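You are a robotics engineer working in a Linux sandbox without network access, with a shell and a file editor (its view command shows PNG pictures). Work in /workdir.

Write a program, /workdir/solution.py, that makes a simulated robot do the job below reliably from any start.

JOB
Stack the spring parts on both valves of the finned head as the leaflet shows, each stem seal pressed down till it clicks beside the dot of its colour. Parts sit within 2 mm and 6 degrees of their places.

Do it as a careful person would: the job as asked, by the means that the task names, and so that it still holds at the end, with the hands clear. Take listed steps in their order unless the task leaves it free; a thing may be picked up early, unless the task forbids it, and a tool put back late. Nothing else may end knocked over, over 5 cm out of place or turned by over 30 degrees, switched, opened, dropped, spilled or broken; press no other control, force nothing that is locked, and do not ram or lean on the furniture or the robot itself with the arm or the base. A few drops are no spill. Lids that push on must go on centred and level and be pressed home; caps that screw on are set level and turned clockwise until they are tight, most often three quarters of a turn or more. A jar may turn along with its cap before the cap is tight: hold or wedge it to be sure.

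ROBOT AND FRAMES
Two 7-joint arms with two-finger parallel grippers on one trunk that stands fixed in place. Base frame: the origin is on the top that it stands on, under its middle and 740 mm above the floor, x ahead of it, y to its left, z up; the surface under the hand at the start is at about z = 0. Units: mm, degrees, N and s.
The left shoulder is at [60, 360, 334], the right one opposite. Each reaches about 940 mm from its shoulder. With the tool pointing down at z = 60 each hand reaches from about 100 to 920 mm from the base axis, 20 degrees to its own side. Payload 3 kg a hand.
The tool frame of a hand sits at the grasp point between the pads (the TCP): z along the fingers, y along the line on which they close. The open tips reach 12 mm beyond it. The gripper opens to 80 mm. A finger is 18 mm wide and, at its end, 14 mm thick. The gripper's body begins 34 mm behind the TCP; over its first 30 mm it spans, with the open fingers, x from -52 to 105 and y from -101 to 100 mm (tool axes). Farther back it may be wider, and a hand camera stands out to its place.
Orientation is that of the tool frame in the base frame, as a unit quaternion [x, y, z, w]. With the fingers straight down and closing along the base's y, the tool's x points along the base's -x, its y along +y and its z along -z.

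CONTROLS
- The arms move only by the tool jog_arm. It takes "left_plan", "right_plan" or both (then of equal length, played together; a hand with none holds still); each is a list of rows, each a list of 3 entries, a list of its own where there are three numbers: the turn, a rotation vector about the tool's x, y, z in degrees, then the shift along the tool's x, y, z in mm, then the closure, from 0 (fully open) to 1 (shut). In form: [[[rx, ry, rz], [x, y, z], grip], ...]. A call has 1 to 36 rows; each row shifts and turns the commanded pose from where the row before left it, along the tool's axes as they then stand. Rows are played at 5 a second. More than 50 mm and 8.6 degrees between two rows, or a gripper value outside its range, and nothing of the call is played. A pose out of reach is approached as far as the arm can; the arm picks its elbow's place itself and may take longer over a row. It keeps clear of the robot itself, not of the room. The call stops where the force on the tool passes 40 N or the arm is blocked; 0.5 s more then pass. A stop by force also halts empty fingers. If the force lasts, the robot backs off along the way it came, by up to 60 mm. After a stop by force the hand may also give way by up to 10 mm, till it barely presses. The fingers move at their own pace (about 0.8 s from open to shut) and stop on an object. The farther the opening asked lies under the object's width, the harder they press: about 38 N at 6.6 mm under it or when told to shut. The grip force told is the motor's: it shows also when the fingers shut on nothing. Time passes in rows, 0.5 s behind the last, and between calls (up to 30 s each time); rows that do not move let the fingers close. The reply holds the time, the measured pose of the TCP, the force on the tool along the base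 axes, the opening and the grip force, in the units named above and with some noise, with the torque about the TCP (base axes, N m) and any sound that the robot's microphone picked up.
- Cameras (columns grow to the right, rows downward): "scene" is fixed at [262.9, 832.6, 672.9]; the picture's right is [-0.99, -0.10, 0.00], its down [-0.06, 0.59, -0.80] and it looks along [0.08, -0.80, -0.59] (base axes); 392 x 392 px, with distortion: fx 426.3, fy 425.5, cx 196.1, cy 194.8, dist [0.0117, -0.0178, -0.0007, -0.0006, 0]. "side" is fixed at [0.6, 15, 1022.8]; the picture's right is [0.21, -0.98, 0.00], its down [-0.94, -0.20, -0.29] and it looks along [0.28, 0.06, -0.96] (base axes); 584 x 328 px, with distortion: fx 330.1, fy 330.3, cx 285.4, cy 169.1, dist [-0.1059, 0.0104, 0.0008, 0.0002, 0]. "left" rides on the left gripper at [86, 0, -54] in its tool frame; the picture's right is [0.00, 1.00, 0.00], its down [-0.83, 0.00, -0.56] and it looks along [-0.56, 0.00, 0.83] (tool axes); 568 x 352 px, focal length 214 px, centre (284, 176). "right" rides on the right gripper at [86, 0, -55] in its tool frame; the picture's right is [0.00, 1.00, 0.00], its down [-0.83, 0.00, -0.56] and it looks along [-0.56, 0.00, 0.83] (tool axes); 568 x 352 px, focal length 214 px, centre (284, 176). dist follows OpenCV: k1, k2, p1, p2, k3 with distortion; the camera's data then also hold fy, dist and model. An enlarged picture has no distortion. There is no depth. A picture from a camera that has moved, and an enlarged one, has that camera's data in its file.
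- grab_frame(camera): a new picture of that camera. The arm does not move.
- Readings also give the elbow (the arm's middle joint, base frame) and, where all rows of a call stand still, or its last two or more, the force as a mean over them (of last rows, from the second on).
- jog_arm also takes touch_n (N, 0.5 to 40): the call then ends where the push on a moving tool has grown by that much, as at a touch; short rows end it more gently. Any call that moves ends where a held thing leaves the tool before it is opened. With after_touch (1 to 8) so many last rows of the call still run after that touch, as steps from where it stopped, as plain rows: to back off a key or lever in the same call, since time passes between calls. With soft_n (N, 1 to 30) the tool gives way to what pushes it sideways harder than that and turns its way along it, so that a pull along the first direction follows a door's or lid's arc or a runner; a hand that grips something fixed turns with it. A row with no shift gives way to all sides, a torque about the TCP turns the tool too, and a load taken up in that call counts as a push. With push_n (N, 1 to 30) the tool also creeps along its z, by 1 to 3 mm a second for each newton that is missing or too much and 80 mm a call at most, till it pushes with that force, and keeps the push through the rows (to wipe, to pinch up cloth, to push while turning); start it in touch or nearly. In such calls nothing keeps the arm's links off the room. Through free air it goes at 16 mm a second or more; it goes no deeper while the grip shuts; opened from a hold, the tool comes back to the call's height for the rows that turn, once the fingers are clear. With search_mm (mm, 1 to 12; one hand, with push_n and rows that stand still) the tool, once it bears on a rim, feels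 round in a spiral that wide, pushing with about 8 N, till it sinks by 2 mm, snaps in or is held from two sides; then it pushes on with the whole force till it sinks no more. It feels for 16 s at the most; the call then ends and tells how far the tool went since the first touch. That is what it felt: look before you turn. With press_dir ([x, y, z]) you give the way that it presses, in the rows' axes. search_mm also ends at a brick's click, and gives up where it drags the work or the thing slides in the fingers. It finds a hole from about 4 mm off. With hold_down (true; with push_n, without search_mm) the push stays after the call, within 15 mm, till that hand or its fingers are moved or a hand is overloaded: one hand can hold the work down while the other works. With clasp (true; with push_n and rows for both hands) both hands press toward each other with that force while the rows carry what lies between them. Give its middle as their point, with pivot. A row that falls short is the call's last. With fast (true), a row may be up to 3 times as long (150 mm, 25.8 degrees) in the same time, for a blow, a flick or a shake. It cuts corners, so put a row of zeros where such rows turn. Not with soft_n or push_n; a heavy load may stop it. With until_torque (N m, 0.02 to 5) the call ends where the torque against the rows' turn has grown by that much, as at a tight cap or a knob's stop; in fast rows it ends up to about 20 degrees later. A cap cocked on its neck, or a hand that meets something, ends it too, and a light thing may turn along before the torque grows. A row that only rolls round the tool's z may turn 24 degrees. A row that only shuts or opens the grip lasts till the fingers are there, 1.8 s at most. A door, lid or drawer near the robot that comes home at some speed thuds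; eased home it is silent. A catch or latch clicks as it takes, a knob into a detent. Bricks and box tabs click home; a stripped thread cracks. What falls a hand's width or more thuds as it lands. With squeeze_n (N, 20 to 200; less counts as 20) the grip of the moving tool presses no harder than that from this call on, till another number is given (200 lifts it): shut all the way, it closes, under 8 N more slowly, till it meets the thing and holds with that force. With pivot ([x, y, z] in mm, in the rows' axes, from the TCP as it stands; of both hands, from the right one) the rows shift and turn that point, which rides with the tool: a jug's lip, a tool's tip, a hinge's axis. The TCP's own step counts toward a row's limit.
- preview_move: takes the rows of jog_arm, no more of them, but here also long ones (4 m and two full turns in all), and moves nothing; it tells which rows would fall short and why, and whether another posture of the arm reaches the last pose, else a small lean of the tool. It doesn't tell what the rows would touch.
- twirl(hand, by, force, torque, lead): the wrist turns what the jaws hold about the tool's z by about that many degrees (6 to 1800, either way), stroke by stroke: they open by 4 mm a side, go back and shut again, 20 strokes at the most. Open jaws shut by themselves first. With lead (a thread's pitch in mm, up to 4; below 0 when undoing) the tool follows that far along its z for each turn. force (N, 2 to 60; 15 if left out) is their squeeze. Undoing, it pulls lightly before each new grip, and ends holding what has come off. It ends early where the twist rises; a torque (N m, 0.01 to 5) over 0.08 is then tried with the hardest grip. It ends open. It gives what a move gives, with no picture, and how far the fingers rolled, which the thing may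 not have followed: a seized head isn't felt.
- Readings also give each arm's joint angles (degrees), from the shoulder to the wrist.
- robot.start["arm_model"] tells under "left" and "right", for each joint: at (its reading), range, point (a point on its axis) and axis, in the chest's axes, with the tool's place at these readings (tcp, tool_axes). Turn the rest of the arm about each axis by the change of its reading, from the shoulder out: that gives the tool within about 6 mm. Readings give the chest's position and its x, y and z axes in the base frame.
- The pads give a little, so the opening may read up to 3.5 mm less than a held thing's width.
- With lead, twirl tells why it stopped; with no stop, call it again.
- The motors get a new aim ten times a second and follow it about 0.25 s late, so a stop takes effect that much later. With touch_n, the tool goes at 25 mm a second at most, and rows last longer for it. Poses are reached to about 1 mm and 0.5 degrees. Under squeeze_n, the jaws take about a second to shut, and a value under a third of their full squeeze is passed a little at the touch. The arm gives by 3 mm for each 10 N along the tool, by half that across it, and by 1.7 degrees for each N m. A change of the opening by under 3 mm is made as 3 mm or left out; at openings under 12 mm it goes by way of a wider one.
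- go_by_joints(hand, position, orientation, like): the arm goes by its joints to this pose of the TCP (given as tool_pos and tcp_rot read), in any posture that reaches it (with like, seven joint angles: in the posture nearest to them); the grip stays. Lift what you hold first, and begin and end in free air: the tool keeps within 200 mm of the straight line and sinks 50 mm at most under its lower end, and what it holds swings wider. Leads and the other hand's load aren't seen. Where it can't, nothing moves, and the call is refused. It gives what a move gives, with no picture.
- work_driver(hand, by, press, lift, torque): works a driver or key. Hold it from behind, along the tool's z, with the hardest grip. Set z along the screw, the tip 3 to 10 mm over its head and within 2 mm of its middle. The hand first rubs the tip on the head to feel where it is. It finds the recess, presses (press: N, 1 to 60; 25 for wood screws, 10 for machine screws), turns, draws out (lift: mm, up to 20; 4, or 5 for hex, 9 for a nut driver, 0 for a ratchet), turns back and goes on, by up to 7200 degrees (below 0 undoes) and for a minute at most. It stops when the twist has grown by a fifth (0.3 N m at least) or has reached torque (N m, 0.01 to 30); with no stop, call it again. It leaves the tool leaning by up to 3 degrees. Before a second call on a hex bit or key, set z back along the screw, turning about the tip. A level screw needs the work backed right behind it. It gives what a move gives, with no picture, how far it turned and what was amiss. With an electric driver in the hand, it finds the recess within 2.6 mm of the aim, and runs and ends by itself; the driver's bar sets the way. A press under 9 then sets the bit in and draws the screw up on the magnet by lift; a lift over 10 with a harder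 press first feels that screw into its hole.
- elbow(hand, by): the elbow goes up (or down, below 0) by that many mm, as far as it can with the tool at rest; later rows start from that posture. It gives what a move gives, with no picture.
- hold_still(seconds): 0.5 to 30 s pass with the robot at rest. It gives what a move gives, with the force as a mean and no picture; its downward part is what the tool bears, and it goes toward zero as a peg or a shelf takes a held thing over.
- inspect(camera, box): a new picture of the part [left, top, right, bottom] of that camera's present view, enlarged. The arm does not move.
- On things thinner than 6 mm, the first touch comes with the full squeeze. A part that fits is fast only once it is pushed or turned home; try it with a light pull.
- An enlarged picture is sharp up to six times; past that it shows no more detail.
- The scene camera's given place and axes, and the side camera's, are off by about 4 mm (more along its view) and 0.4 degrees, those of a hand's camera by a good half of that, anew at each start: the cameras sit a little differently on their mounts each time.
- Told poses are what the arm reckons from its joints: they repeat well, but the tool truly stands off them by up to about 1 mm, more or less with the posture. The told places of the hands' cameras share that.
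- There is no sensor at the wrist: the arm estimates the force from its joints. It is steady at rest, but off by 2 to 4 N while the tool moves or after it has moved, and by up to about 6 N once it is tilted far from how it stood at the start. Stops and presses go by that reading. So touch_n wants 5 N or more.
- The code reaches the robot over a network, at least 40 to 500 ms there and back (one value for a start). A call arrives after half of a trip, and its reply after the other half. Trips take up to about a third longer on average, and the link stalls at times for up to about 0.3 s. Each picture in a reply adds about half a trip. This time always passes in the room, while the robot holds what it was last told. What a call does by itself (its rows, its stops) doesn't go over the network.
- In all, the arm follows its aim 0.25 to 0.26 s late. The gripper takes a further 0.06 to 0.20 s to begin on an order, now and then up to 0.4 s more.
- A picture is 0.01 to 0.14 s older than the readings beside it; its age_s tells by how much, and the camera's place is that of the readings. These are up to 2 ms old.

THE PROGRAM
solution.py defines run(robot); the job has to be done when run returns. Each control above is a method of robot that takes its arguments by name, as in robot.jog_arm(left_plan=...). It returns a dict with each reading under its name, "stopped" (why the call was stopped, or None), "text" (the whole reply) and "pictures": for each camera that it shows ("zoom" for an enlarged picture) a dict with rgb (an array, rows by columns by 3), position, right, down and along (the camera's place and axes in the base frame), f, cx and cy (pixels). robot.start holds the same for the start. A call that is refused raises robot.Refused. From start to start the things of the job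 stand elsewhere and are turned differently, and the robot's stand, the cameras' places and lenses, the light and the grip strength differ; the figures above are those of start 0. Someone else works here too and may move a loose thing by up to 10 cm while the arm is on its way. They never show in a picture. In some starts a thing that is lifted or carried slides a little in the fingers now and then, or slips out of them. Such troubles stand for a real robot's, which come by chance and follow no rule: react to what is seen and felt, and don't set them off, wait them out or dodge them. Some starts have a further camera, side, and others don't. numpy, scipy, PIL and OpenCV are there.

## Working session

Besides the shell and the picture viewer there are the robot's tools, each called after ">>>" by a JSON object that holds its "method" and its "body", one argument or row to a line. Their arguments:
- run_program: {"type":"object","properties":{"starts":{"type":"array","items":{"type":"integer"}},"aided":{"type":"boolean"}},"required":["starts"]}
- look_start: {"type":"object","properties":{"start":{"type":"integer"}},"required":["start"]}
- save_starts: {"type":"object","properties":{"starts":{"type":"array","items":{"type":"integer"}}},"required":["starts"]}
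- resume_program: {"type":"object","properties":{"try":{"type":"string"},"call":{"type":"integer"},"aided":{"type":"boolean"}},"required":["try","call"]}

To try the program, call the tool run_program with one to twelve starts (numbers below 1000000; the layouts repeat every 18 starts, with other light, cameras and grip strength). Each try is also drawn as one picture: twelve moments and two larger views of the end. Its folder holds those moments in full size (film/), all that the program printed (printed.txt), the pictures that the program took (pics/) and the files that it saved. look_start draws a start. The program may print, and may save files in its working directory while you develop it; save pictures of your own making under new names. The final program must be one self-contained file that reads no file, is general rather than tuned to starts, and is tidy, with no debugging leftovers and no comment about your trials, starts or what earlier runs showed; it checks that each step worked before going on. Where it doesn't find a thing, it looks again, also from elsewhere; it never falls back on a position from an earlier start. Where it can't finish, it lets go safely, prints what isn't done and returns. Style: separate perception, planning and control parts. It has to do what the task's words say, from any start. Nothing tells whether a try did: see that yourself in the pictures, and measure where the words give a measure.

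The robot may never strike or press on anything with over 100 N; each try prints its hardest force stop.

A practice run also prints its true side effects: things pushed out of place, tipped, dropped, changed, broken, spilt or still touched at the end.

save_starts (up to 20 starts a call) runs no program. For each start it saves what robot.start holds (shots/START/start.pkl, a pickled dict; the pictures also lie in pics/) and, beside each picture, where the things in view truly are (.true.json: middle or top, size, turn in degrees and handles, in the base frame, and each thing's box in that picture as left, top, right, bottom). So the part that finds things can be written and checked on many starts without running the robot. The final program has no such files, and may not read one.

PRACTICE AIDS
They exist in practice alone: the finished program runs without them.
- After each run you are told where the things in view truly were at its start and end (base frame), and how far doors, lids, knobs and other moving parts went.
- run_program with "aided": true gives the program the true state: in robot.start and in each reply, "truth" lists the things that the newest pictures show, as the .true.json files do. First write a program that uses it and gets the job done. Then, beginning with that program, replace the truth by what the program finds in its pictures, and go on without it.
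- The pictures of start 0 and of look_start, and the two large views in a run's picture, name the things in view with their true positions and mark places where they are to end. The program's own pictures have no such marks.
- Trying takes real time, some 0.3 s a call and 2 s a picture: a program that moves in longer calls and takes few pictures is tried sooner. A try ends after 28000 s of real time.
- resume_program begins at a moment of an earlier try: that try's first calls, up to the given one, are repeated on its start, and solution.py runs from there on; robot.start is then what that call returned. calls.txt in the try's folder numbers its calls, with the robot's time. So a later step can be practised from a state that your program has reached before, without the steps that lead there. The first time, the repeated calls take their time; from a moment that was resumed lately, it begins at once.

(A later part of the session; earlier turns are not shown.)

```bash
cd /workdir && cat pic.py | head -40; sed -n '/^def refine/,/^def best_of/p' src/c_fit.py; grep -n "def " dev.py
```

```text
# pic.py run start out cols k call1 call2 ... : montage of the pictures taken by those calls
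import sys,glob,os,pickle,mont
def files(run,start):
    d=glob.glob(f'/workdir/runs/{int(run):03d}_start{start}')[0]
    it=pickle.load(open(d+'/log.pkl','rb'))
    fs=[f for f in sorted(glob.glob(d+'/pics/*.png'),key=lambda f:int(os.path.basename(f).split('_')[0])) if not os.path.basename(f).startswith('000')]
    m={};i=0
    for n,(name,k,r,_) in enumerate(it,1):
        for c in r['pics']: m[n]=fs[i]; i+=1
    return m
if __name__=='__main__':
    m=files(sys.argv[1],sys.argv[2])
    mont.mont([m[int(c)] for c in sys.argv[6:]],sys.argv[3],int(sys.argv[4]),float(sys.argv[5]))
def refine(shape, pose, views, guess, doubt):
    """Move the model till its edges lie on the pictures' edges.

    Doubt is the guess's leeway; the model may also spin about its own axis.
    """
    stiffness = np.linalg.inv(doubt + leeway(0, (0, 0, 15), guess.R))
    for reach in (3.5, 3, 2.5, 2, 1.5, 1.5):
        rows, gaps, trust = [np.zeros((0, 6))], [[]], [[]]
        for view in views:
            points, uv, normals = visible_edges(shape, pose, view)
            if len(points):
                offset, weight = snap(view, uv, normals, reach)
                pull = view.pull(points, normals)
                rows.append(np.hstack([pull, np.radians(np.cross(points - pose.p, pull))]))
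                gaps.append(offset)
                trust.append(weight)
        rows, gaps, trust = np.concatenate(rows), np.concatenate(gaps), np.concatenate(trust)
        drift = np.concatenate([pose.p - guess.p, rotvec(pose.R @ guess.R.T)])
        step = np.zeros(6)
        for _ in range(5):
            weight = 0.3 * trust / (1 + ((gaps - rows @ step) / (0.5 * reach)) ** 2) ** 2
            step = np.linalg.solve(rows.T * weight @ rows + stiffness, rows.T * weight @ gaps - stiffness @ drift)
        pose = pose.shifted(step[:3]).turned(step[3:])
    return pose


def support(shape, pose, view):
    """For each of the model's visible edge points, from 0 to 1: how clearly the picture has it, too."""
    _, uv, normals = visible_edges(shape, pose, view)
    if len(uv) < 25:
        return np.zeros(25)
    slack = max(1.0, 0.2 * view.scale(pose.p))
    offset, weight = snap(view, uv, normals, 1.5 * slack)
    field = sample(view.edge_field, uv + offset[:, None] * normals)
    aligned = np.sum(unit(field) * doubled(normals), 1)
    return weight * np.clip(aligned, 0, 1) ** 2 * np.exp(-(offset / slack) ** 2 / 2)


def agreement(shape, pose, *views):
    return float(np.mean([support(shape, pose, view).mean() for view in views]))


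def doubled(normals):
    return np.stack([normals[:, 0] ** 2 - normals[:, 1] ** 2, 2 * normals[:, 0] * normals[:, 1]], 1)


@dataclass
class Fit:
    pose: Pose
    score: float


def best_of(fits, count):
7:def corr(m): return Pose(m[:3],turn(m[3:6]))
8:def overlay(view,items,k=1,crop=None):
19:def layout(s):
26:    def __init__(s,run,start):
34:    def cast(s,h):
38:    def tool(s,n,h):
41:    def view(s,n,screens=()):
```

```bash
cd /workdir && wc -l src/*.py && cat mk.sh && cat src/a_geometry.py src/b_models.py
```

```text
  108 src/a_geometry.py
  257 src/b_models.py
  458 src/c_fit.py
  456 src/d_plan.py
  268 src/e_arm.py
  440 src/f_job.py
  127 src/z_dev.py
 2114 total
#!/bin/sh
# mk.sh final | mk.sh [chance of an injected drop per carry]
cd /workdir
if [ "$1" = final ]; then cat src/[a-y]_*.py > solution.py; else cat src/[a-z]_*.py | sed "s/__INJECT__/${1:-0}/; s/__WHICH__/$2/; s/__STEPS__/${3:-:}/g; s/__SETUP__/${4:-pass}/" > solution.py; fi
python -c "import solution" && wc -l solution.py
"""Stack the spring parts on both valves of the finned head.

The leaflet's order is: seats, stem seals (each pressed till it clicks, beside the dot of its
colour), inner springs, outer springs, retainers.

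The file has five parts: geometry, the models of the things, perception (pictures to poses),
planning (poses to clear ways) and control (the arms, and the job itself).
Units are mm, degrees, N and s. Poses are in the base frame unless a name says otherwise.
"""
from contextlib import suppress
from dataclasses import dataclass
from functools import cached_property
from itertools import combinations, product

import cv2
import numpy as np
from scipy.optimize import least_squares
from scipy.spatial.transform import Rotation


# ======================================================================================
# Geometry
# ======================================================================================

X, Y, Z = np.eye(3)


def vec(*values):
    return np.array(values, float)


def unit(v):
    return v / np.maximum(np.linalg.norm(v, axis=-1, keepdims=True), 1e-9)


def norm(v):
    return float(np.linalg.norm(v))


def turn(by):
    """The rotation matrix of a rotation vector in degrees."""
    return Rotation.from_rotvec(np.radians(by)).as_matrix()


def rotvec(matrix):
    return np.degrees(Rotation.from_matrix(matrix).as_rotvec())


def swing(a, b):
    """The smallest rotation that takes the unit vector a to b."""
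    axis = np.cross(a, b)
    return turn(unit(axis) * np.degrees(np.arctan2(norm(axis), a @ b)))


def angle_between(a, b):
    return float(np.degrees(np.arccos(np.clip(a @ b, -1, 1))))


def bearing(v):
    return float(np.degrees(np.arctan2(v[1], v[0])))


def wrapped(angle):
    return (angle + 180.0) % 360.0 - 180.0


def grid(xs, ys, zs):
    return np.array(list(product(xs, ys, zs)), float)


def spread(low, high, step):
    return np.linspace(low, high, int(np.ceil((high - low) / step)) + 1)


class Pose:
    """A rigid frame. pose @ other chains two frames; pose @ points carries points out of it."""

    def __init__(self, p=(0, 0, 0), R=None):
        self.p = np.array(p, float)
        self.R = np.eye(3) if R is None else np.array(R, float)

    def __matmul__(self, other):
        if isinstance(other, Pose):
            return Pose(self.R @ other.p + self.p, self.R @ other.R)
        return np.asarray(other, float) @ self.R.T + self.p

    def inv(self):
        return Pose(-self.R.T @ self.p, self.R.T)

    def shifted(self, by):
        return Pose(self.p + by, self.R)

    def turned(self, by):
        """Turned about its own origin by a rotation vector in the outer frame."""
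        return Pose(self.p, turn(by) @ self.R)

    @property
    def axis(self):
        return self.R[:, 2]

    @property
    def lean(self):
        """The angle between its z and the vertical."""
        return angle_between(self.axis, Z)

    def flipped(self):
        return Pose(self.p, self.R * (1, -1, -1))


# ======================================================================================
# Models. Each shape tells which points are inside it and which edges it shows to an eye,
# both in its own frame.
# ======================================================================================

def circle(radius, centre, count):
    """Points on a level circle, and the tangents there."""
    a = np.arange(count) * 2 * np.pi / count
    c, s, zero = np.cos(a), np.sin(a), np.zeros(count)
    return centre + radius * np.stack([c, s, zero], 1), np.stack([-s, c, zero], 1)


def joined(curves):
    return tuple(np.concatenate(parts) for parts in zip(*curves))


class Shape:
    """It lies within a cylinder of its radius and height about its frame's origin."""

    @property
    def extent(self):
        return float(np.hypot(self.radius, self.height / 2))

    @cached_property
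    def hull(self):
        return np.concatenate([circle(self.radius, z * Z, 16)[0] for z in spread(-self.height / 2, self.height / 2, 8)])

    @property
    def is_flat(self):
        return self.height < self.radius


class Turned(Shape):
    """A solid of revolution, from its section: corners (radius, z), z from its underside."""

    GRAIN = 0.05
    spins, reversible = (0,), False

    def __init__(self, section):
        section = np.array(section, float)
        self.radius, self.height = section[:, 0].max(), np.ptp(section[:, 1])
        self.section = section - (0, self.height / 2)
        size = np.ceil(vec(self.height, self.radius) / self.GRAIN).astype(int) + 2
        filled = cv2.fillPoly(np.zeros(size, np.uint8), [np.rint(section / self.GRAIN).astype(np.int32)], 1)
        self.filled = cv2.erode(filled, np.ones((3, 3)), borderValue=0).astype(bool)
        self.wall = np.sort(self.section[self.section[:, 0] == self.radius, 1])

    def inside(self, q):
        row = np.rint((q[..., 2] + self.height / 2) / self.GRAIN).astype(int)
        col = np.rint(np.hypot(q[..., 0], q[..., 1]) / self.GRAIN).astype(int)
        rows, cols = self.filled.shape
        return self.filled[np.clip(row, 0, rows - 1), np.clip(col, 0, cols - 1)]

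    def edges(self, eye, up):
        curves = [circle(r, z * Z, int(16 + 3.5 * r)) for r, z in self.section]
        distance = np.hypot(eye[0], eye[1])
        if np.ptp(self.wall) > 5 and distance > 2 * self.radius:
            for side in (-1, 1):
                a = np.arctan2(eye[1], eye[0]) + side * np.arccos(self.radius / distance)
                line = [(self.radius * np.cos(a), self.radius * np.sin(a), z)
                        for z in np.arange(self.wall[0] + 0.5, self.wall[1])]
                curves.append((np.array(line), np.tile(Z, (len(line), 1))))
        return joined(curves)

    def skin(self, eye):
        """Points amid its faces."""
        middles = (self.section + np.roll(self.section, 1, 0)) / 2
        lengths = np.linalg.norm(self.section - np.roll(self.section, 1, 0), axis=1)
        return np.concatenate([circle(r, z * Z, int(r * length / 2) + 1)[0]
                               for (r, z), length in zip(middles, lengths)])


class Coil(Shape):
    """A right-handed spring. The wire's middle line climbs by rise; its end turns climb less."""

    spins, reversible = tuple(range(0, 360, 20)), True

    def __init__(self, radius, height, middle, wire, turns, rise, end_turns, end_rise, shiny=False):
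        self.radius, self.height, self.middle, self.wire = radius, height, middle, wire
        self.turns, self.shiny, self.wall = turns, shiny, vec(-height / 2, height / 2)
        self.knots = (vec(0, end_turns, turns - end_turns, turns),
                      vec(0, end_rise, rise - end_rise, rise) - rise / 2)
        t = np.arange(0.02, turns, 1 / 37)
        self.line = self.at(t)
        self.tangents = unit(self.at(t + 0.01) - self.at(t - 0.01))

    def at(self, t):
        a = 2 * np.pi * t
        return np.stack([self.middle * np.cos(a), self.middle * np.sin(a), np.interp(t, *self.knots)], -1)

    def inside(self, q):
        phase = np.arctan2(q[..., 1], q[..., 0]) / (2 * np.pi) % 1
        t = np.rint(np.interp(q[..., 2], *self.knots[::-1]) - phase) + phase
        t += 1.0 * (t < 0) - 1.0 * (t > self.turns)
        across = np.hypot(q[..., 0], q[..., 1]) - self.middle
        return np.hypot(across, q[..., 2] - np.interp(t, *self.knots)) < 0.93 * self.wire

    def edges(self, eye, up):
        out = unit(np.cross(self.tangents, eye - self.line))
        out, line, tangents = joined([(side * out, self.line, self.tangents) for side in (-1, 1)])
        keep = (out @ up > -0.2) | (not self.shiny)     # a shiny wire's underside mirrors the ground
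        return (line + self.wire * out)[keep], tangents[keep]

    def skin(self, eye):
        return self.line + self.wire * unit(eye - self.line)


class Boxes(Shape):
    """Boxes along the frame's axes, each as its ranges in x, y and z."""

    def __init__(self, ranges):
        ranges = np.sort(np.array(ranges, float), axis=2)
        self.middles, self.halves = ranges.mean(2), np.ptp(ranges, axis=2) / 2
        signs = np.array([(x, y, z) for x in (-1, 1) for y in (-1, 1) for z in (-1, 1)])
        self.corners = (self.middles[:, None] + signs * self.halves[:, None]).reshape(-1, 3)
        self.radius, self.height = np.linalg.norm(self.corners, axis=1).max(), 0.0

    def inside(self, q):
        return np.all(np.abs(q[..., None, :] - self.middles) < self.halves, -1).any(-1)

    def distance(self, q):
        beyond = np.abs(q[..., None, :] - self.middles) - self.halves
        return (np.linalg.norm(np.maximum(beyond, 0), axis=-1) + np.minimum(beyond.max(-1), 0)).min(-1)


TIP, PAD = 12.6, 9.0                            # the fingers' reach beyond the TCP, and half their width
FULL_OPENING = 80.0
HAND_BODY = [((-32, 32), (-102, 102), (-100, -34)),
             ((-53, 0), (-45, 45), (-100, -42)),
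             ((0, 107), (-40, 40), (-110, -45)),
             ((0, 116), (-40, 40), (-110, -58)),
             ((-60, 60), (-60, 60), (-280, -100))]


def finger_boxes(opening, travel=0.0):
    """The room that the fingers take up as each shuts by that travel."""
    half = opening / 2
    return [box for side in (-1, 1) for box in (
        ((-PAD - 0.3, PAD + 0.3), side * vec(half - travel - 0.4, half + 14.5), (-7, TIP)),
        ((-11, 11), side * vec(half - travel + 7, half + 28), (-37, -7)))]


DECK_Z = 58.0                                   # the head's top face over the table
DECK_HALF = vec(58, 39)
STEM_TOP = 49.0                                 # over the deck
VALVES = {"red": vec(29, 0, 0), "green": vec(-29, 0, 0)}
DOTS = {colour: valve + (0, -26, 0.15) for colour, valve in VALVES.items()}
LEAFLET_WIDTH, LEAFLET_TOP = 420.0, vec(135, 0, 265)    # its top, from the middle of its front foot


class Head(Shape):
    """The finned head: origin amid the deck, x from the green valve to the red one."""

    radius, height = 34.0, 100.0
    holes = [vec(x, y, -0.35) for x in (-48, 48) for y in (-27, 27)]

    def inside(self, q):
        r, z = np.hypot(np.abs(q[..., 0]) - VALVES["red"][0], q[..., 1]), q[..., 2]
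        return (z > 0) & (z < STEM_TOP + 1) & (r < np.where(z < 15, 7, 4.5))

    def edges(self, eye, up):
        return joined([circle(5.3, dot, 48) for dot in DOTS.values()]
                      + [circle(2.97, hole, 20) for hole in self.holes])


HEAD = Head()
HEAD_BODY = Boxes([((-x, x), (-y, y), (-DECK_Z, top)) for x, y, top in ((75, 45, -15), (60, 60, -15), (55, 36, -4))])


@dataclass(frozen=True, eq=False)
class Kind:
    """A kind of part. Heights are those of its middle."""
    name: str
    shape: object
    tint: object        # how well a colour (red over green, green over blue, lightness) suits it
    least_tint: float   # what that has to be where such a part is expected
    sure_tint: float    # and where it isn't
    stock_z: float      # its height in its tray
    hold: float         # how far over its middle the TCP grips it
    bite: float         # the least length of its wall that the pads need
    share: float        # how far up from its middle the fingers may reach when they pass it on
    take: float         # how far over its middle the other hand's TCP then grips it
    entry: float        # its height over the deck when it comes to the first close fit
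    release: float      # its height over the deck when the fingers let it go
    drop: float         # how far short of that they may let it go
    place: float        # its height over the deck when it is in place
    slack: float = 1.8  # how much higher than that it may seem to be
    clarity: float = 1  # how well its edges show
    soft: bool = False  # it squashes in a firm grip, unless there is a peg in it


def seal_kind(colour, tint):
    section = [(6.1, 0), (7.47, 0), (7.47, 8.5), (7, 9.9), (6.2, 11.2), (5.75, 12), (3.55, 12), (3.55, 7), (6.1, 7)]
    return Kind(f"{colour} stem seal", Turned(section), tint, 0.25, 0.35, stock_z=11, hold=8, bite=3.5, share=-1.2,
                take=11.6, entry=48, release=13, drop=8, place=13, soft=True)


SEAT = Kind("spring seat",
            Turned([(6.2, 0), (15.45, 0), (15.45, 2.5), (11.08, 2.5), (11.08, 4), (10.08, 5), (6.2, 5)]),
            lambda u, v, light: np.minimum(v - u, 0.3) + np.minimum(light + 0.1, 0), -0.3, -0.15,
            stock_z=15.5, hold=8, bite=0.7, share=4, take=8, entry=16.5, release=2.5, drop=2.5, place=2.5,
            clarity=1.2)
SEALS = {"red": seal_kind("red", lambda u, v, light: u - np.abs(v)),
         "green": seal_kind("green", lambda u, v, light: -u + np.minimum(v, 0))}
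INNER = Kind("inner spring", Coil(11, 35, 9.67, 1.0, 7.0, 32.15, 0.9, 1.47, shiny=True),
             lambda u, v, light: 0.5 - np.abs(u) - np.abs(v), 0.15, 0.25,
             stock_z=22.5, hold=10, bite=8, share=-4, take=13, entry=36.5, release=22.5, drop=4, place=22.5,
             slack=4.5, clarity=0.8)
OUTER = Kind("outer spring", Coil(15, 40, 13.09, 1.73, 5.6, 37.3, 1.08, 3.4),
             lambda u, v, light: np.minimum(-v, 0.1 - u), 0.2, 0.25,
             stock_z=25, hold=12, bite=8, share=-4, take=13, entry=60, release=22.5, drop=4, place=22.5)
RETAINER = Kind("spring retainer",
                Turned([(3.8, 1), (4.7, 0), (6.7, 0), (8, 1.3), (8, 4), (10, 4), (11.1, 4.8), (11.1, 6),
                        (14.43, 6), (14.43, 8.5), (14.05, 9), (5.13, 9)]),
                lambda u, v, light: -0.5 * light - np.abs(u + 0.1) - np.abs(v + 0.05), -0.33, 0.05,
                stock_z=15.5, hold=10, bite=1.2, share=7, take=10, entry=53.5, release=45.5, drop=2.5, place=41)


class Tray(Shape):
    """A tray: origin under its middle, x along it. Rows of two pegs hold the parts."""

    HALF, RIM, FLOOR = vec(90, 65), 10.0, 5.0
    radius, height = 0.0, 0.0

    def __init__(self, *rows):
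        """Each row is its x, its kinds, and the radius and the top of each step of its pegs."""
        self.slots = [(vec(x, y, 0), kinds) for x, kinds, _ in rows for y in (-28, 28)]
        self.steps = [(vec(x, y, top), radius) for x, _, steps in rows for y in (-28, 28) for radius, top in steps]

    def inside(self, q):
        return np.zeros(q.shape[:-1], bool)

    def outline(self, inset, corner):
        """Points and tangents along the rim's top, that far in from its outside, but for the corners."""
        curves = []
        for (along, across), side in product(((0, 1), (1, 0)), (-1, 1)):
            t, tangent = np.arange(corner - self.HALF[along], self.HALF[along] - corner + 1, 2.5), np.eye(3)[along]
            points = t[:, None] * tangent + side * (self.HALF[across] - inset) * np.eye(3)[across] + self.RIM * Z
            curves.append((points, np.tile(tangent, (len(t), 1))))
        return joined(curves)

    def edges(self, eye, up):
        return joined([self.outline(0, 12), self.outline(3, 12)] + [circle(r, top, 20) for top, r in self.steps])

    def points(self):
        """Points on all that stands out of its floor."""
        return np.concatenate([self.outline(0, 3)[0], self.outline(3, 3)[0]]
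                              + [circle(r, top, 16)[0] for top, r in self.steps])


TRAYS = [Tray((-55, [SEAT], [(10, 13), (5.7, 18)]), (0, list(SEALS.values()), [(5.3, 10), (3, 17)]),
              (55, [RETAINER], [(7.5, 11), (3, 18)])),
         Tray((-35, [INNER], [(7.6, 15)]), (35, [OUTER], [(10.3, 15)]))]

STEPS = [(kind or SEALS[colour], colour) for kind in (SEAT, None, INNER, OUTER, RETAINER) for colour in VALVES]
```

```bash
cd /workdir && cat src/c_fit.py
```

```text
# ======================================================================================
# Perception
# ======================================================================================

def sample(image, uv, how=cv2.INTER_LINEAR):
    """The image's values at these pixels, a list or a table of them."""
    uv = np.atleast_2d(uv).astype(np.float32)
    table = uv if uv.ndim == 3 else uv[:, None]
    values = cv2.remap(image, table[..., 0], table[..., 1], how, borderMode=cv2.BORDER_REPLICATE)
    return values if uv.ndim == 3 else values[:, 0]


def told_camera(picture):
    axes = np.array([picture["right"], picture["down"], picture["along"]], float).T
    left, _, right = np.linalg.svd(axes)
    return Pose(picture["position"], left @ right)


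class View:
    """A hand camera's picture, with the pose of the camera."""

    def __init__(self, picture, correction=Pose(), cast=(0, 0), screens=()):
        self.rgb = np.asarray(picture["rgb"], np.float32)
        self.cast = cast                        # the colour that white things have
        self.f = float(picture["f"])
        self.centre = vec(picture["cx"], picture["cy"]) - 0.5
        self.told = told_camera(picture)
        self.camera = self.told @ correction
        self.screens = list(screens)            # (shape, pose) of things that hide others

    def project(self, points):
        q = (np.asarray(points, float) - self.camera.p) @ self.camera.R
        return self.centre + self.f * q[..., :2] / np.maximum(q[..., 2:], 1e-3)

    def rays(self, uv):
        xy = (np.asarray(uv, float) - self.centre) / self.f
        return np.concatenate([xy, np.ones_like(xy[..., :1])], -1) @ self.camera.R.T

    def on_level(self, uv, z):
        """Where the rays of these pixels meet the height z."""
        rays = self.rays(uv)
        return self.camera.p + rays * (z - self.camera.p[2]) / np.minimum(rays[..., 2:], -1e-3)

    def depth(self, points):
        return (points - self.camera.p) @ self.camera.axis

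    def scale(self, point):
        """Pixels per mm at this point."""
        return self.f / max(self.depth(point), 1.0)

    def pull(self, points, directions):
        """How fast the points' pixels go along these picture directions as the points move."""
        by_depth = -np.sum(directions * (self.project(points) - self.centre), 1, keepdims=True)
        return np.hstack([self.f * directions, by_depth]) @ self.camera.R.T / self.depth(points)[:, None]

    def shows(self, uv, margin=3):
        size = self.rgb.shape[1::-1]
        return np.all((uv > margin) & (uv < np.subtract(size, margin + 1)), axis=-1)

    @cached_property
    def smooth(self):
        return cv2.GaussianBlur(self.rgb, (0, 0), 0.7)

    @cached_property
    def edge_field(self):
        """Per pixel, the edge's normal as a doubled angle; its length nears 1 at clear edges."""
        gx, gy = (cv2.Sobel(self.smooth, cv2.CV_32F, *d, scale=1 / 8) for d in ((1, 0), (0, 1)))
        xx, yy, xy = (gx * gx).sum(2), (gy * gy).sum(2), (gx * gy).sum(2)
        size = np.sqrt(xx + yy) + 1e-3
        return np.dstack([xx - yy, 2 * xy]) / (size * (size + 8))[..., None]

    def blot_out(self, image, points):
        """Blank the image within the outline of these points."""
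        outline = cv2.convexHull(self.project(points).astype(np.int32))
        cv2.polylines(cv2.fillConvexPoly(image, outline, 0), [outline], True, 0, 3)

    def heed_only(self, kind):
        """Take no notice of the edges that are far from anything of this kind's colour."""
        suits = cv2.GaussianBlur(self.likeness(kind), (0, 0), 1.5) > kind.least_tint - 0.12
        self.edge_field[cv2.dilate(suits.astype(np.uint8), np.ones((17, 17))) == 0] = 0

    def likeness(self, kind):
        """Per pixel, how well its colour suits this kind."""
        return kind.tint(*self.colours.transpose(2, 0, 1))

    def detail(self):
        """Per pixel, how much there is of edges around it."""
        return cv2.GaussianBlur(np.linalg.norm(self.edge_field, axis=2), (0, 0), 1.0)

    def change(self, earlier, known):
        """Per pixel, how it differs from an earlier view from about here, but for the known parts and the fingers."""
        pixels = np.dstack(np.meshgrid(*(np.arange(size) for size in self.rgb.shape[1::-1])))
        gaps = self.colours - sample(earlier.colours, earlier.project(self.on_level(pixels, 20)))
        change = np.linalg.norm(cv2.GaussianBlur(gaps - np.median(gaps, (0, 1)), (0, 0), 0.8), axis=2)
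        fingers = [pose @ corners for shape, pose in self.screens + earlier.screens
                   for corners in np.split(shape.corners, 2)]
        for points in fingers + [part.points for part in known]:
            self.blot_out(change, points)
        return change

    @cached_property
    def colours(self):
        """Per pixel, the logarithms of red over green, of green over blue and of the lightness."""
        r, g, b = np.log(self.rgb + 12).transpose(2, 0, 1)
        return np.dstack([r - g - self.cast[0], g - b - self.cast[1], g - np.log(140)]).astype(np.float32)


def colour_cast(view, tool, opening):
    """The colour of the white links behind the fingers."""
    patch = range(-2, 3)
    patches = [(PAD, side * (opening / 2 + 18) + y, z - 18) for side, y, z in product((-1, 1), patch, patch)]
    return np.median(sample(view.colours, view.project(tool @ patches)), 0)[:2]


def hidden(points, eye, screens):
    """Which points lie behind one of the screens, a list of (shape, pose), for this eye."""
    covered = np.zeros(len(points), bool)
    for shape, pose in screens:
        into = pose.inv()
        start = into @ points
        ray = unit(into @ eye - start)
        nearest = -np.sum(start * ray, 1)
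        half = np.sqrt(np.maximum(shape.extent ** 2 - np.sum(start ** 2, 1) + nearest ** 2, 0))
        near, far = np.maximum(nearest - half, 0.3), nearest + half
        ask = np.flatnonzero((half > 0) & (far > near) & ~covered)
        steps = near[ask, None] + (far - near)[ask, None] * np.linspace(0, 1, 40) ** 1.3
        covered[ask] = shape.inside(start[ask, None] + steps[..., None] * ray[ask, None]).any(1)
    return covered


def visible_edges(shape, pose, view):
    """The model's edge points that the view should show, their pixels and their normals there."""
    points, tangents = shape.edges(pose.inv() @ view.camera.p, pose.R[2])
    points, tangents = pose @ points, tangents @ pose.R.T
    uv = view.project(points)
    keep = view.shows(uv) & ~hidden(points, view.camera.p, [(shape, pose)] + view.screens)
    along = unit(view.project(points + 0.1 * tangents) - uv)
    return points[keep], uv[keep], along[keep, ::-1] * (1, -1)


def snap(view, uv, normals, reach):
    """The signed distance to the best edge within reach along each normal, and its weight."""
    step, span = 0.25, 3
    s = np.arange(-reach - (span + 1) * step, reach + (span + 1.5) * step, step)
    profile = sample(view.smooth, uv[:, None] + s[None, :, None] * normals[:, None], cv2.INTER_CUBIC)
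    slope = np.linalg.norm(profile[:, 2 * span:] - profile[:, :-2 * span], axis=2) / (2 * span * step)
    before, here, after = slope[:, :-2], slope[:, 1:-1], slope[:, 2:]
    s = s[span + 1:-span - 1]
    peaks = np.where((here >= before) & (here > after), here, 0)
    k, best = np.arange(len(uv)), (np.sqrt(peaks) / (1 + (s / reach) ** 2)).argmax(1)
    a, b, c = before[k, best], here[k, best], after[k, best]
    offset = s[best] + step * np.clip(0.5 * (a - c) / np.minimum(a - 2 * b + c, -1e-6), -1, 1)
    return offset, peaks[k, best] ** 2 / (peaks[k, best] ** 2 + 6.0 ** 2)


def leeway(shift, turns, axes=np.eye(3)):
    """The covariance of a pose that may be off by these shifts and turns along the given axes."""
    both = np.kron(np.eye(2), axes)
    return both @ np.diag(np.square(np.concatenate([np.broadcast_to(shift, 3), np.broadcast_to(turns, 3)]))) @ both.T


ON_ITS_LEVEL = leeway((20, 20, 0.3), 1)         # of a part that may only have been shifted sideways


def refine(shape, pose, views, guess, doubt):
    """Move the model till its edges lie on the pictures' edges.

    Doubt is the guess's leeway; the model may also spin about its own axis.
    """
    stiffness = np.linalg.inv(doubt + leeway(0, (0, 0, 15), guess.R))
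    for reach in (3.5, 3, 2.5, 2, 1.5, 1.5):
        rows, gaps, trust = [np.zeros((0, 6))], [[]], [[]]
        for view in views:
            points, uv, normals = visible_edges(shape, pose, view)
            if len(points):
                offset, weight = snap(view, uv, normals, reach)
                pull = view.pull(points, normals)
                rows.append(np.hstack([pull, np.radians(np.cross(points - pose.p, pull))]))
                gaps.append(offset)
                trust.append(weight)
        rows, gaps, trust = np.concatenate(rows), np.concatenate(gaps), np.concatenate(trust)
        drift = np.concatenate([pose.p - guess.p, rotvec(pose.R @ guess.R.T)])
        step = np.zeros(6)
        for _ in range(5):
            weight = 0.3 * trust / (1 + ((gaps - rows @ step) / (0.5 * reach)) ** 2) ** 2
            step = np.linalg.solve(rows.T * weight @ rows + stiffness, rows.T * weight @ gaps - stiffness @ drift)
        pose = pose.shifted(step[:3]).turned(step[3:])
    return pose


def support(shape, pose, view):
    """For each of the model's visible edge points, from 0 to 1: how clearly the picture has it, too."""
    _, uv, normals = visible_edges(shape, pose, view)
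    if len(uv) < 25:
        return np.zeros(25)
    slack = max(1.0, 0.2 * view.scale(pose.p))
    offset, weight = snap(view, uv, normals, 1.5 * slack)
    field = sample(view.edge_field, uv + offset[:, None] * normals)
    aligned = np.sum(unit(field) * doubled(normals), 1)
    return weight * np.clip(aligned, 0, 1) ** 2 * np.exp(-(offset / slack) ** 2 / 2)


def agreement(shape, pose, *views):
    return float(np.mean([support(shape, pose, view).mean() for view in views]))


def doubled(normals):
    return np.stack([normals[:, 0] ** 2 - normals[:, 1] ** 2, 2 * normals[:, 0] * normals[:, 1]], 1)


@dataclass
class Fit:
    pose: Pose
    score: float


def best_of(fits, count):
    return sorted(fits, key=lambda fit: -fit.score)[:count]


def slide(shape, guesses, view, reach, doubt, sharpness=2.5):
    """For each guess, the best fit within reach mm in the picture, blurred to that many pixels per mm."""
    scale = view.scale(guesses[0].p)
    shrink = min(1.0, sharpness / scale)
    margin = int(reach * scale * shrink) + 1
    field = cv2.resize(view.edge_field, None, fx=shrink, fy=shrink, interpolation=cv2.INTER_AREA)
    field = np.pad(cv2.GaussianBlur(field, (0, 0), 0.7), [(margin, margin + 2)] * 2 + [(0, 0)])
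    fits = []
    for guess in guesses:
        _, uv, normals = visible_edges(shape, guess, view)
        if len(uv) < 25:
            fits.append(Fit(guess, 0.0))
            continue
        cells = np.rint((uv + 0.5) * shrink - 0.5).astype(int)
        (left, top), (right, bottom) = cells.min(0), cells.max(0) + 1
        pattern = np.zeros((bottom - top, right - left, 2), np.float32)
        np.add.at(pattern, (cells[:, 1] - top, cells[:, 0] - left), doubled(normals) / len(uv))
        scores = cv2.matchTemplate(field[top:bottom + 2 * margin, left:right + 2 * margin], pattern, cv2.TM_CCORR)
        _, score, _, best = cv2.minMaxLoc(scores)
        pull, play = view.pull(np.tile(guess.p, (2, 1)), np.eye(2)), doubt[:3, :3]
        shift = play @ pull.T @ np.linalg.solve(pull @ play @ pull.T, (vec(*best) - margin) / shrink)
        fits.append(Fit(guess.shifted(shift), score))
    return fits


def locate(shape, guesses, view, reach, doubt, tries=4):
    """The best fit of the model near any of the guesses."""
    rough = sorted(zip(slide(shape, guesses, view, reach, doubt), guesses), key=lambda pair: -pair[0].score)
    poses = [refine(shape, fit.pose, [view], guess, doubt) for fit, guess in rough[:tries]]
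    return best_of([Fit(pose, agreement(shape, pose, view)) for pose in poses], 1)[0]


def triangulate(shape, guesses, views, reach, sharpness):
    """For each guess, the fit where its matches in two views meet."""
    eyes = np.array([view.camera.p for view in views])
    fits = []
    for pair in zip(*[slide(shape, guesses, view, reach, leeway(1, 1), sharpness) for view in views]):
        rays = unit(np.array([fit.pose.p for fit in pair]) - eyes)
        lengths = np.linalg.lstsq(rays.T * (1, -1), eyes[1] - eyes[0], rcond=None)[0]
        ends = eyes + rays * lengths[:, None]
        score = np.mean([fit.score for fit in pair]) / (1 + (norm(ends[1] - ends[0]) * sharpness / 6) ** 2)
        fits.append(Fit(Pose(ends.mean(0), pair[0].pose.R), score))
    return fits


def attitudes(shape):
    """Orientations all round, close enough together that one of them looks like the thing."""
    return [turn(Z * direction) @ turn(Y * tilt) @ turn(Z * spin)
            for tilt in range(0, 91 if shape.reversible else 181, 15)
            for direction in np.linspace(0, 360, 1 + int(24 * np.sin(np.radians(tilt))), endpoint=False)
            for spin in shape.spins[::6]]


def pin_down(shape, spot, views, has_room):
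    """The best fit, in two views, of a part that lies near the spot in any attitude, where there is room for it."""
    def possible(fit):
        return Fit(fit.pose, fit.score * has_room(fit.pose.p))

    fits = map(possible, triangulate(shape, [Pose(spot, R) for R in attitudes(shape)], views, 18, 1.3))
    for count, angle, reach, sharpness in ((14, 7, 3, 1.8), (6, 4, 2, 2.5), (4, 2, 2, 2.5)):
        turns = [turn(vec(x, y, 0) * angle) for x, y in product((0, -1, 1), repeat=2)]
        variants = [[Pose(fit.pose.p, fit.pose.R @ R) for R in turns] for fit in best_of(fits, count)]
        fits = [best_of(triangulate(shape, guesses, views, reach, sharpness), 1)[0] for guesses in variants]
    starts = [fit for rough in best_of(fits, 3)
              for fit in best_of(triangulate(shape, spun(shape, rough.pose), views, 6, 2.5), 2)]
    pose = max((refine(shape, fit.pose, views, fit.pose, leeway(2, 6)) for fit in starts),
               key=lambda pose: agreement(shape, pose, *views))
    return possible(right_side_up(shape, pose, views))


def right_side_up(shape, pose, views):
    """The fit at the pose, or turned over. A plain face fits either side, so it counts which explains more."""
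    if not shape.reversible:
        over = pose.flipped().shifted(pose.axis * shape.wall.sum())
        pose = max(pose, refine(shape, over, views, over, leeway(2, 6)),
                   key=lambda pose: sum(np.sum(support(shape, pose, view) - 0.2) for view in views))
    return Fit(pose, agreement(shape, pose, *views))


def spun(shape, pose):
    """The pose, turned about its own axis in all the ways in which the shape looks different."""
    return [pose.turned(pose.axis * spin) for spin in shape.spins]


def tint_of(kind, pose, view):
    """How well the colour on the model's visible faces suits the kind."""
    points = pose @ kind.shape.skin(pose.inv() @ view.camera.p)
    uv = view.project(points)
    keep = view.shows(uv) & ~hidden(points, view.camera.p, [(kind.shape, pose)] + view.screens)
    return float(np.percentile(kind.tint(*sample(view.colours, uv[keep]).T), 60)) if keep.any() else -np.inf


def recognised(kind, fit, views, least_score, least_tint):
    """The fit's pose, or None if its edges or its colour don't suit a part of this kind."""
    tint = max(tint_of(kind, fit.pose, view) for view in views)
    return fit.pose if fit.score > least_score * kind.clarity and tint > least_tint else None


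def settled(shape, pose):
    """The pose, but right end up if both ends are alike, and level if it is nearly so."""
    if shape.reversible and pose.lean > 90:
        pose = pose.flipped()
    level = Z * np.sign(pose.axis[2])
    return Pose(pose.p, swing(pose.axis, level) @ pose.R) if angle_between(pose.axis, level) < 5 else pose


class Map:
    """A view laid out on a level plane, in cells of CELL mm."""

    CELL = 2.0
    XS, YS = np.arange(4, 600, CELL), np.arange(-520, 520, CELL)

    def __init__(self, view, z):
        x, y = np.meshgrid(self.XS, self.YS, indexing="ij")
        self.view, self.points = view, np.dstack([x, y, np.full_like(x, z)])
        self.uv = view.project(self.points)
        self.seen = view.shows(self.uv)

    def spots(self, cue, radius, leaflet, count):
        """The places, in front of the leaflet, where the cue, an image, is stronger than all around them."""
        blurred = cv2.GaussianBlur(np.maximum(sample(cue, self.uv), 0), (0, 0), 0.45 * radius / self.CELL)
        reach = int((1.6 * radius + 6) / self.CELL)
        ring = cv2.circle(np.zeros((2 * reach + 1,) * 2, np.uint8), (reach, reach), reach, 1)
        contrast = blurred - cv2.dilate(blurred, ring)
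        peaks = (contrast == cv2.dilate(contrast, np.ones_like(ring))) & (contrast > 0.015) & self.seen
        peaks &= ~on_leaflet(self.view, self.points, leaflet)
        order = np.argsort(-contrast[peaks])[:count]
        return self.points[peaks][order], contrast[peaks][order]


def on_leaflet(view, points, leaflet):
    """Which points are in line with the leaflet's drawings, which look like the parts."""
    eye, rays = leaflet.inv() @ view.camera.p, (points - view.camera.p) @ leaflet.R
    normal = np.cross(LEAFLET_TOP, Y)
    hits = eye - rays * ((eye @ normal) / np.minimum(rays @ normal, -1e-6))[..., None]
    return (hits[..., 2] > 14) & (np.abs(hits[..., 1]) < LEAFLET_WIDTH / 2 + 8) & (rays @ normal < 0)


def on_head(view, points, head):
    """Which points are in line with the head."""
    levels = [head.inv() @ view.on_level(view.project(points), z) for z in (points[:, 2:], DECK_Z - 8)]
    return np.any([np.all(np.abs(q[:, :2]) < (68, 53), 1) for q in levels], 0)


def likely_spots(view, cue, kind, head, leaflet, known):
    """Where the cue hints at a part of this kind, on the table or on the head, other than the known parts."""
    spots, _ = Map(view, kind.stock_z).spots(cue, kind.shape.radius, leaflet, 16)
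    spots = spots[~hidden(spots, view.camera.p, view.screens)]
    raised = view.on_level(view.project(spots), DECK_Z + kind.shape.height / 2)
    spots = np.where(on_head(view, spots, head)[:, None], raised, spots)
    return [spot for spot, ray in zip(spots, unit(spots - view.camera.p))
            if all(norm(np.cross(part.pose.p - spot, ray)) > 0.9 * part.kind.shape.extent for part in known)]


def leaflet_scores(view, table, frame, feet, margin):
    """For each place of the leaflet's foot: is the table's colour before it and beside it, and none on it?"""
    def share(ups, alongs):
        points = np.array([up * (unit(LEAFLET_TOP) if up > 0 else X) + along * Y for up, along in product(ups, alongs)])
        uv = view.project(feet[:, None] + points @ frame.T)
        seen = view.shows(uv)
        cols, rows = np.rint(uv * seen[..., None]).astype(int).transpose(2, 0, 1)
        return np.where(seen, table[rows, cols], 0.5).mean(1)

    half = LEAFLET_WIDTH / 2
    across = np.linspace(margin - half, half - margin, 21)
    ends = share([margin, 20], [-half - margin, half + margin])
    return share([-margin], across) + ends - 2 * share([margin, 40, 80], across) - share([20, 40], across[::20])


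def find_leaflet(view):
    """The pose of the leaflet's front foot, or None."""
    plan = Map(view, 0.0)
    warmth = view.colours[..., 0] + view.colours[..., 1]
    table = np.clip(4 * warmth / np.median(sample(warmth, plan.uv)[plan.seen]) - 2, 0, 1)
    feet, angles = plan.points[::4, ::8].reshape(-1, 3), np.arange(-45, 46, 3)
    for margin in (12, 6, 3):
        scores = np.array([leaflet_scores(view, table, turn(Z * angle), feet, margin) for angle in angles])
        row, col = np.unravel_index(scores.argmax(), scores.shape)
        steps = np.linspace(-1, 1, 9) * margin
        best = Fit(Pose(feet[col], turn(Z * angles[row])), scores[row, col])
        feet, angles = best.pose.p + grid(steps, steps, [0]), angles[row] + steps / 4
    return best.pose if best.score > 1.5 else None


def head_guesses(view, leaflet):
    """Poses of the head from pairs of a red and a green spot that lie as far apart as its dots."""
    plan = Map(view, DECK_Z)
    spots = [zip(*plan.spots(view.likeness(SEALS[colour]), 5.3, leaflet, 12)) for colour in ("red", "green")]
    pairs = []
    for (red, a), (green, b) in product(*spots):
        misfit = abs(norm(red - green) - norm(DOTS["red"] - DOTS["green"]))
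        if misfit < 6:
            frame = turn(Z * bearing(red - green))
            middle = (red + green) / 2 - frame @ (DOTS["red"] + DOTS["green"]) / 2
            pairs.append((min(a, b) / (1 + (misfit / 4) ** 2), Pose(middle, frame)))
    return [pose for _, pose in sorted(pairs, key=lambda pair: -pair[0])]


def fit_head(view, guess, reach, height_doubt):
    guesses = [guess.turned(Z * angle) for angle in np.arange(-0.6 * reach, 0.6 * reach + 0.1, 1.5)]
    fit = locate(HEAD, guesses, view, reach, leeway((20, 20, height_doubt), 0.01), tries=2)
    return fit.pose if fit.score > 0.45 else None


def tray_guesses(tray, parts):
    """Poses of the tray that have parts on pegs of their kinds; first those that have the most."""
    seats = [(part.pose.p * (1, 1, 0), slot) for part in parts for slot, kinds in tray.slots
             if part.kind in kinds and part.pose.lean < 5]
    guesses = []
    for (a, slot_a), (b, slot_b) in combinations(seats, 2):
        if norm(a - b) > 40 and abs(norm(a - b) - norm(slot_a - slot_b)) < 3:
            frame = turn(Z * (bearing(b - a) - bearing(slot_b - slot_a)))
            guesses.append(Pose((a + b - frame @ (slot_a + slot_b)) / 2, frame))
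    return sorted(guesses, key=lambda pose: sum(min(norm(pose @ slot - place), 5) for place, slot in seats))


def calibrate(sightings):
    """Where a hand's camera truly sits, from sightings (view, head) of the head standing still.

    Gives the correction to the told camera pose, and how far in mm the sightings still disagree.
    """
    dots = np.array(list(DOTS.values()))
    seen = [(view, view.project(head @ dots), view.scale(head.p)) for view, head in sightings]

    def misfits(x):
        correction, head = Pose(x[:3], turn(x[3:6])), Pose((x[6], x[7], DECK_Z), turn(Z * x[8]))
        gaps = []
        for view, uv, scale in seen:
            q = (view.told @ correction).inv() @ (head @ dots)
            gaps.append((view.centre + view.f * q[:, :2] / q[:, 2:] - uv).ravel() / scale)
        return np.concatenate(gaps)

    head = sightings[-1][1]
    start = vec(0, 0, 0, 0, 0, 0, head.p[0], head.p[1], bearing(head.R[:, 0]))
    x = least_squares(lambda x: np.concatenate([misfits(x) / 0.12, x[:3] / 2.5, x[3:6] / 0.25]), start).x
    return Pose(x[:3], turn(x[3:6])), float(np.sqrt(np.mean(misfits(x) ** 2)))
```

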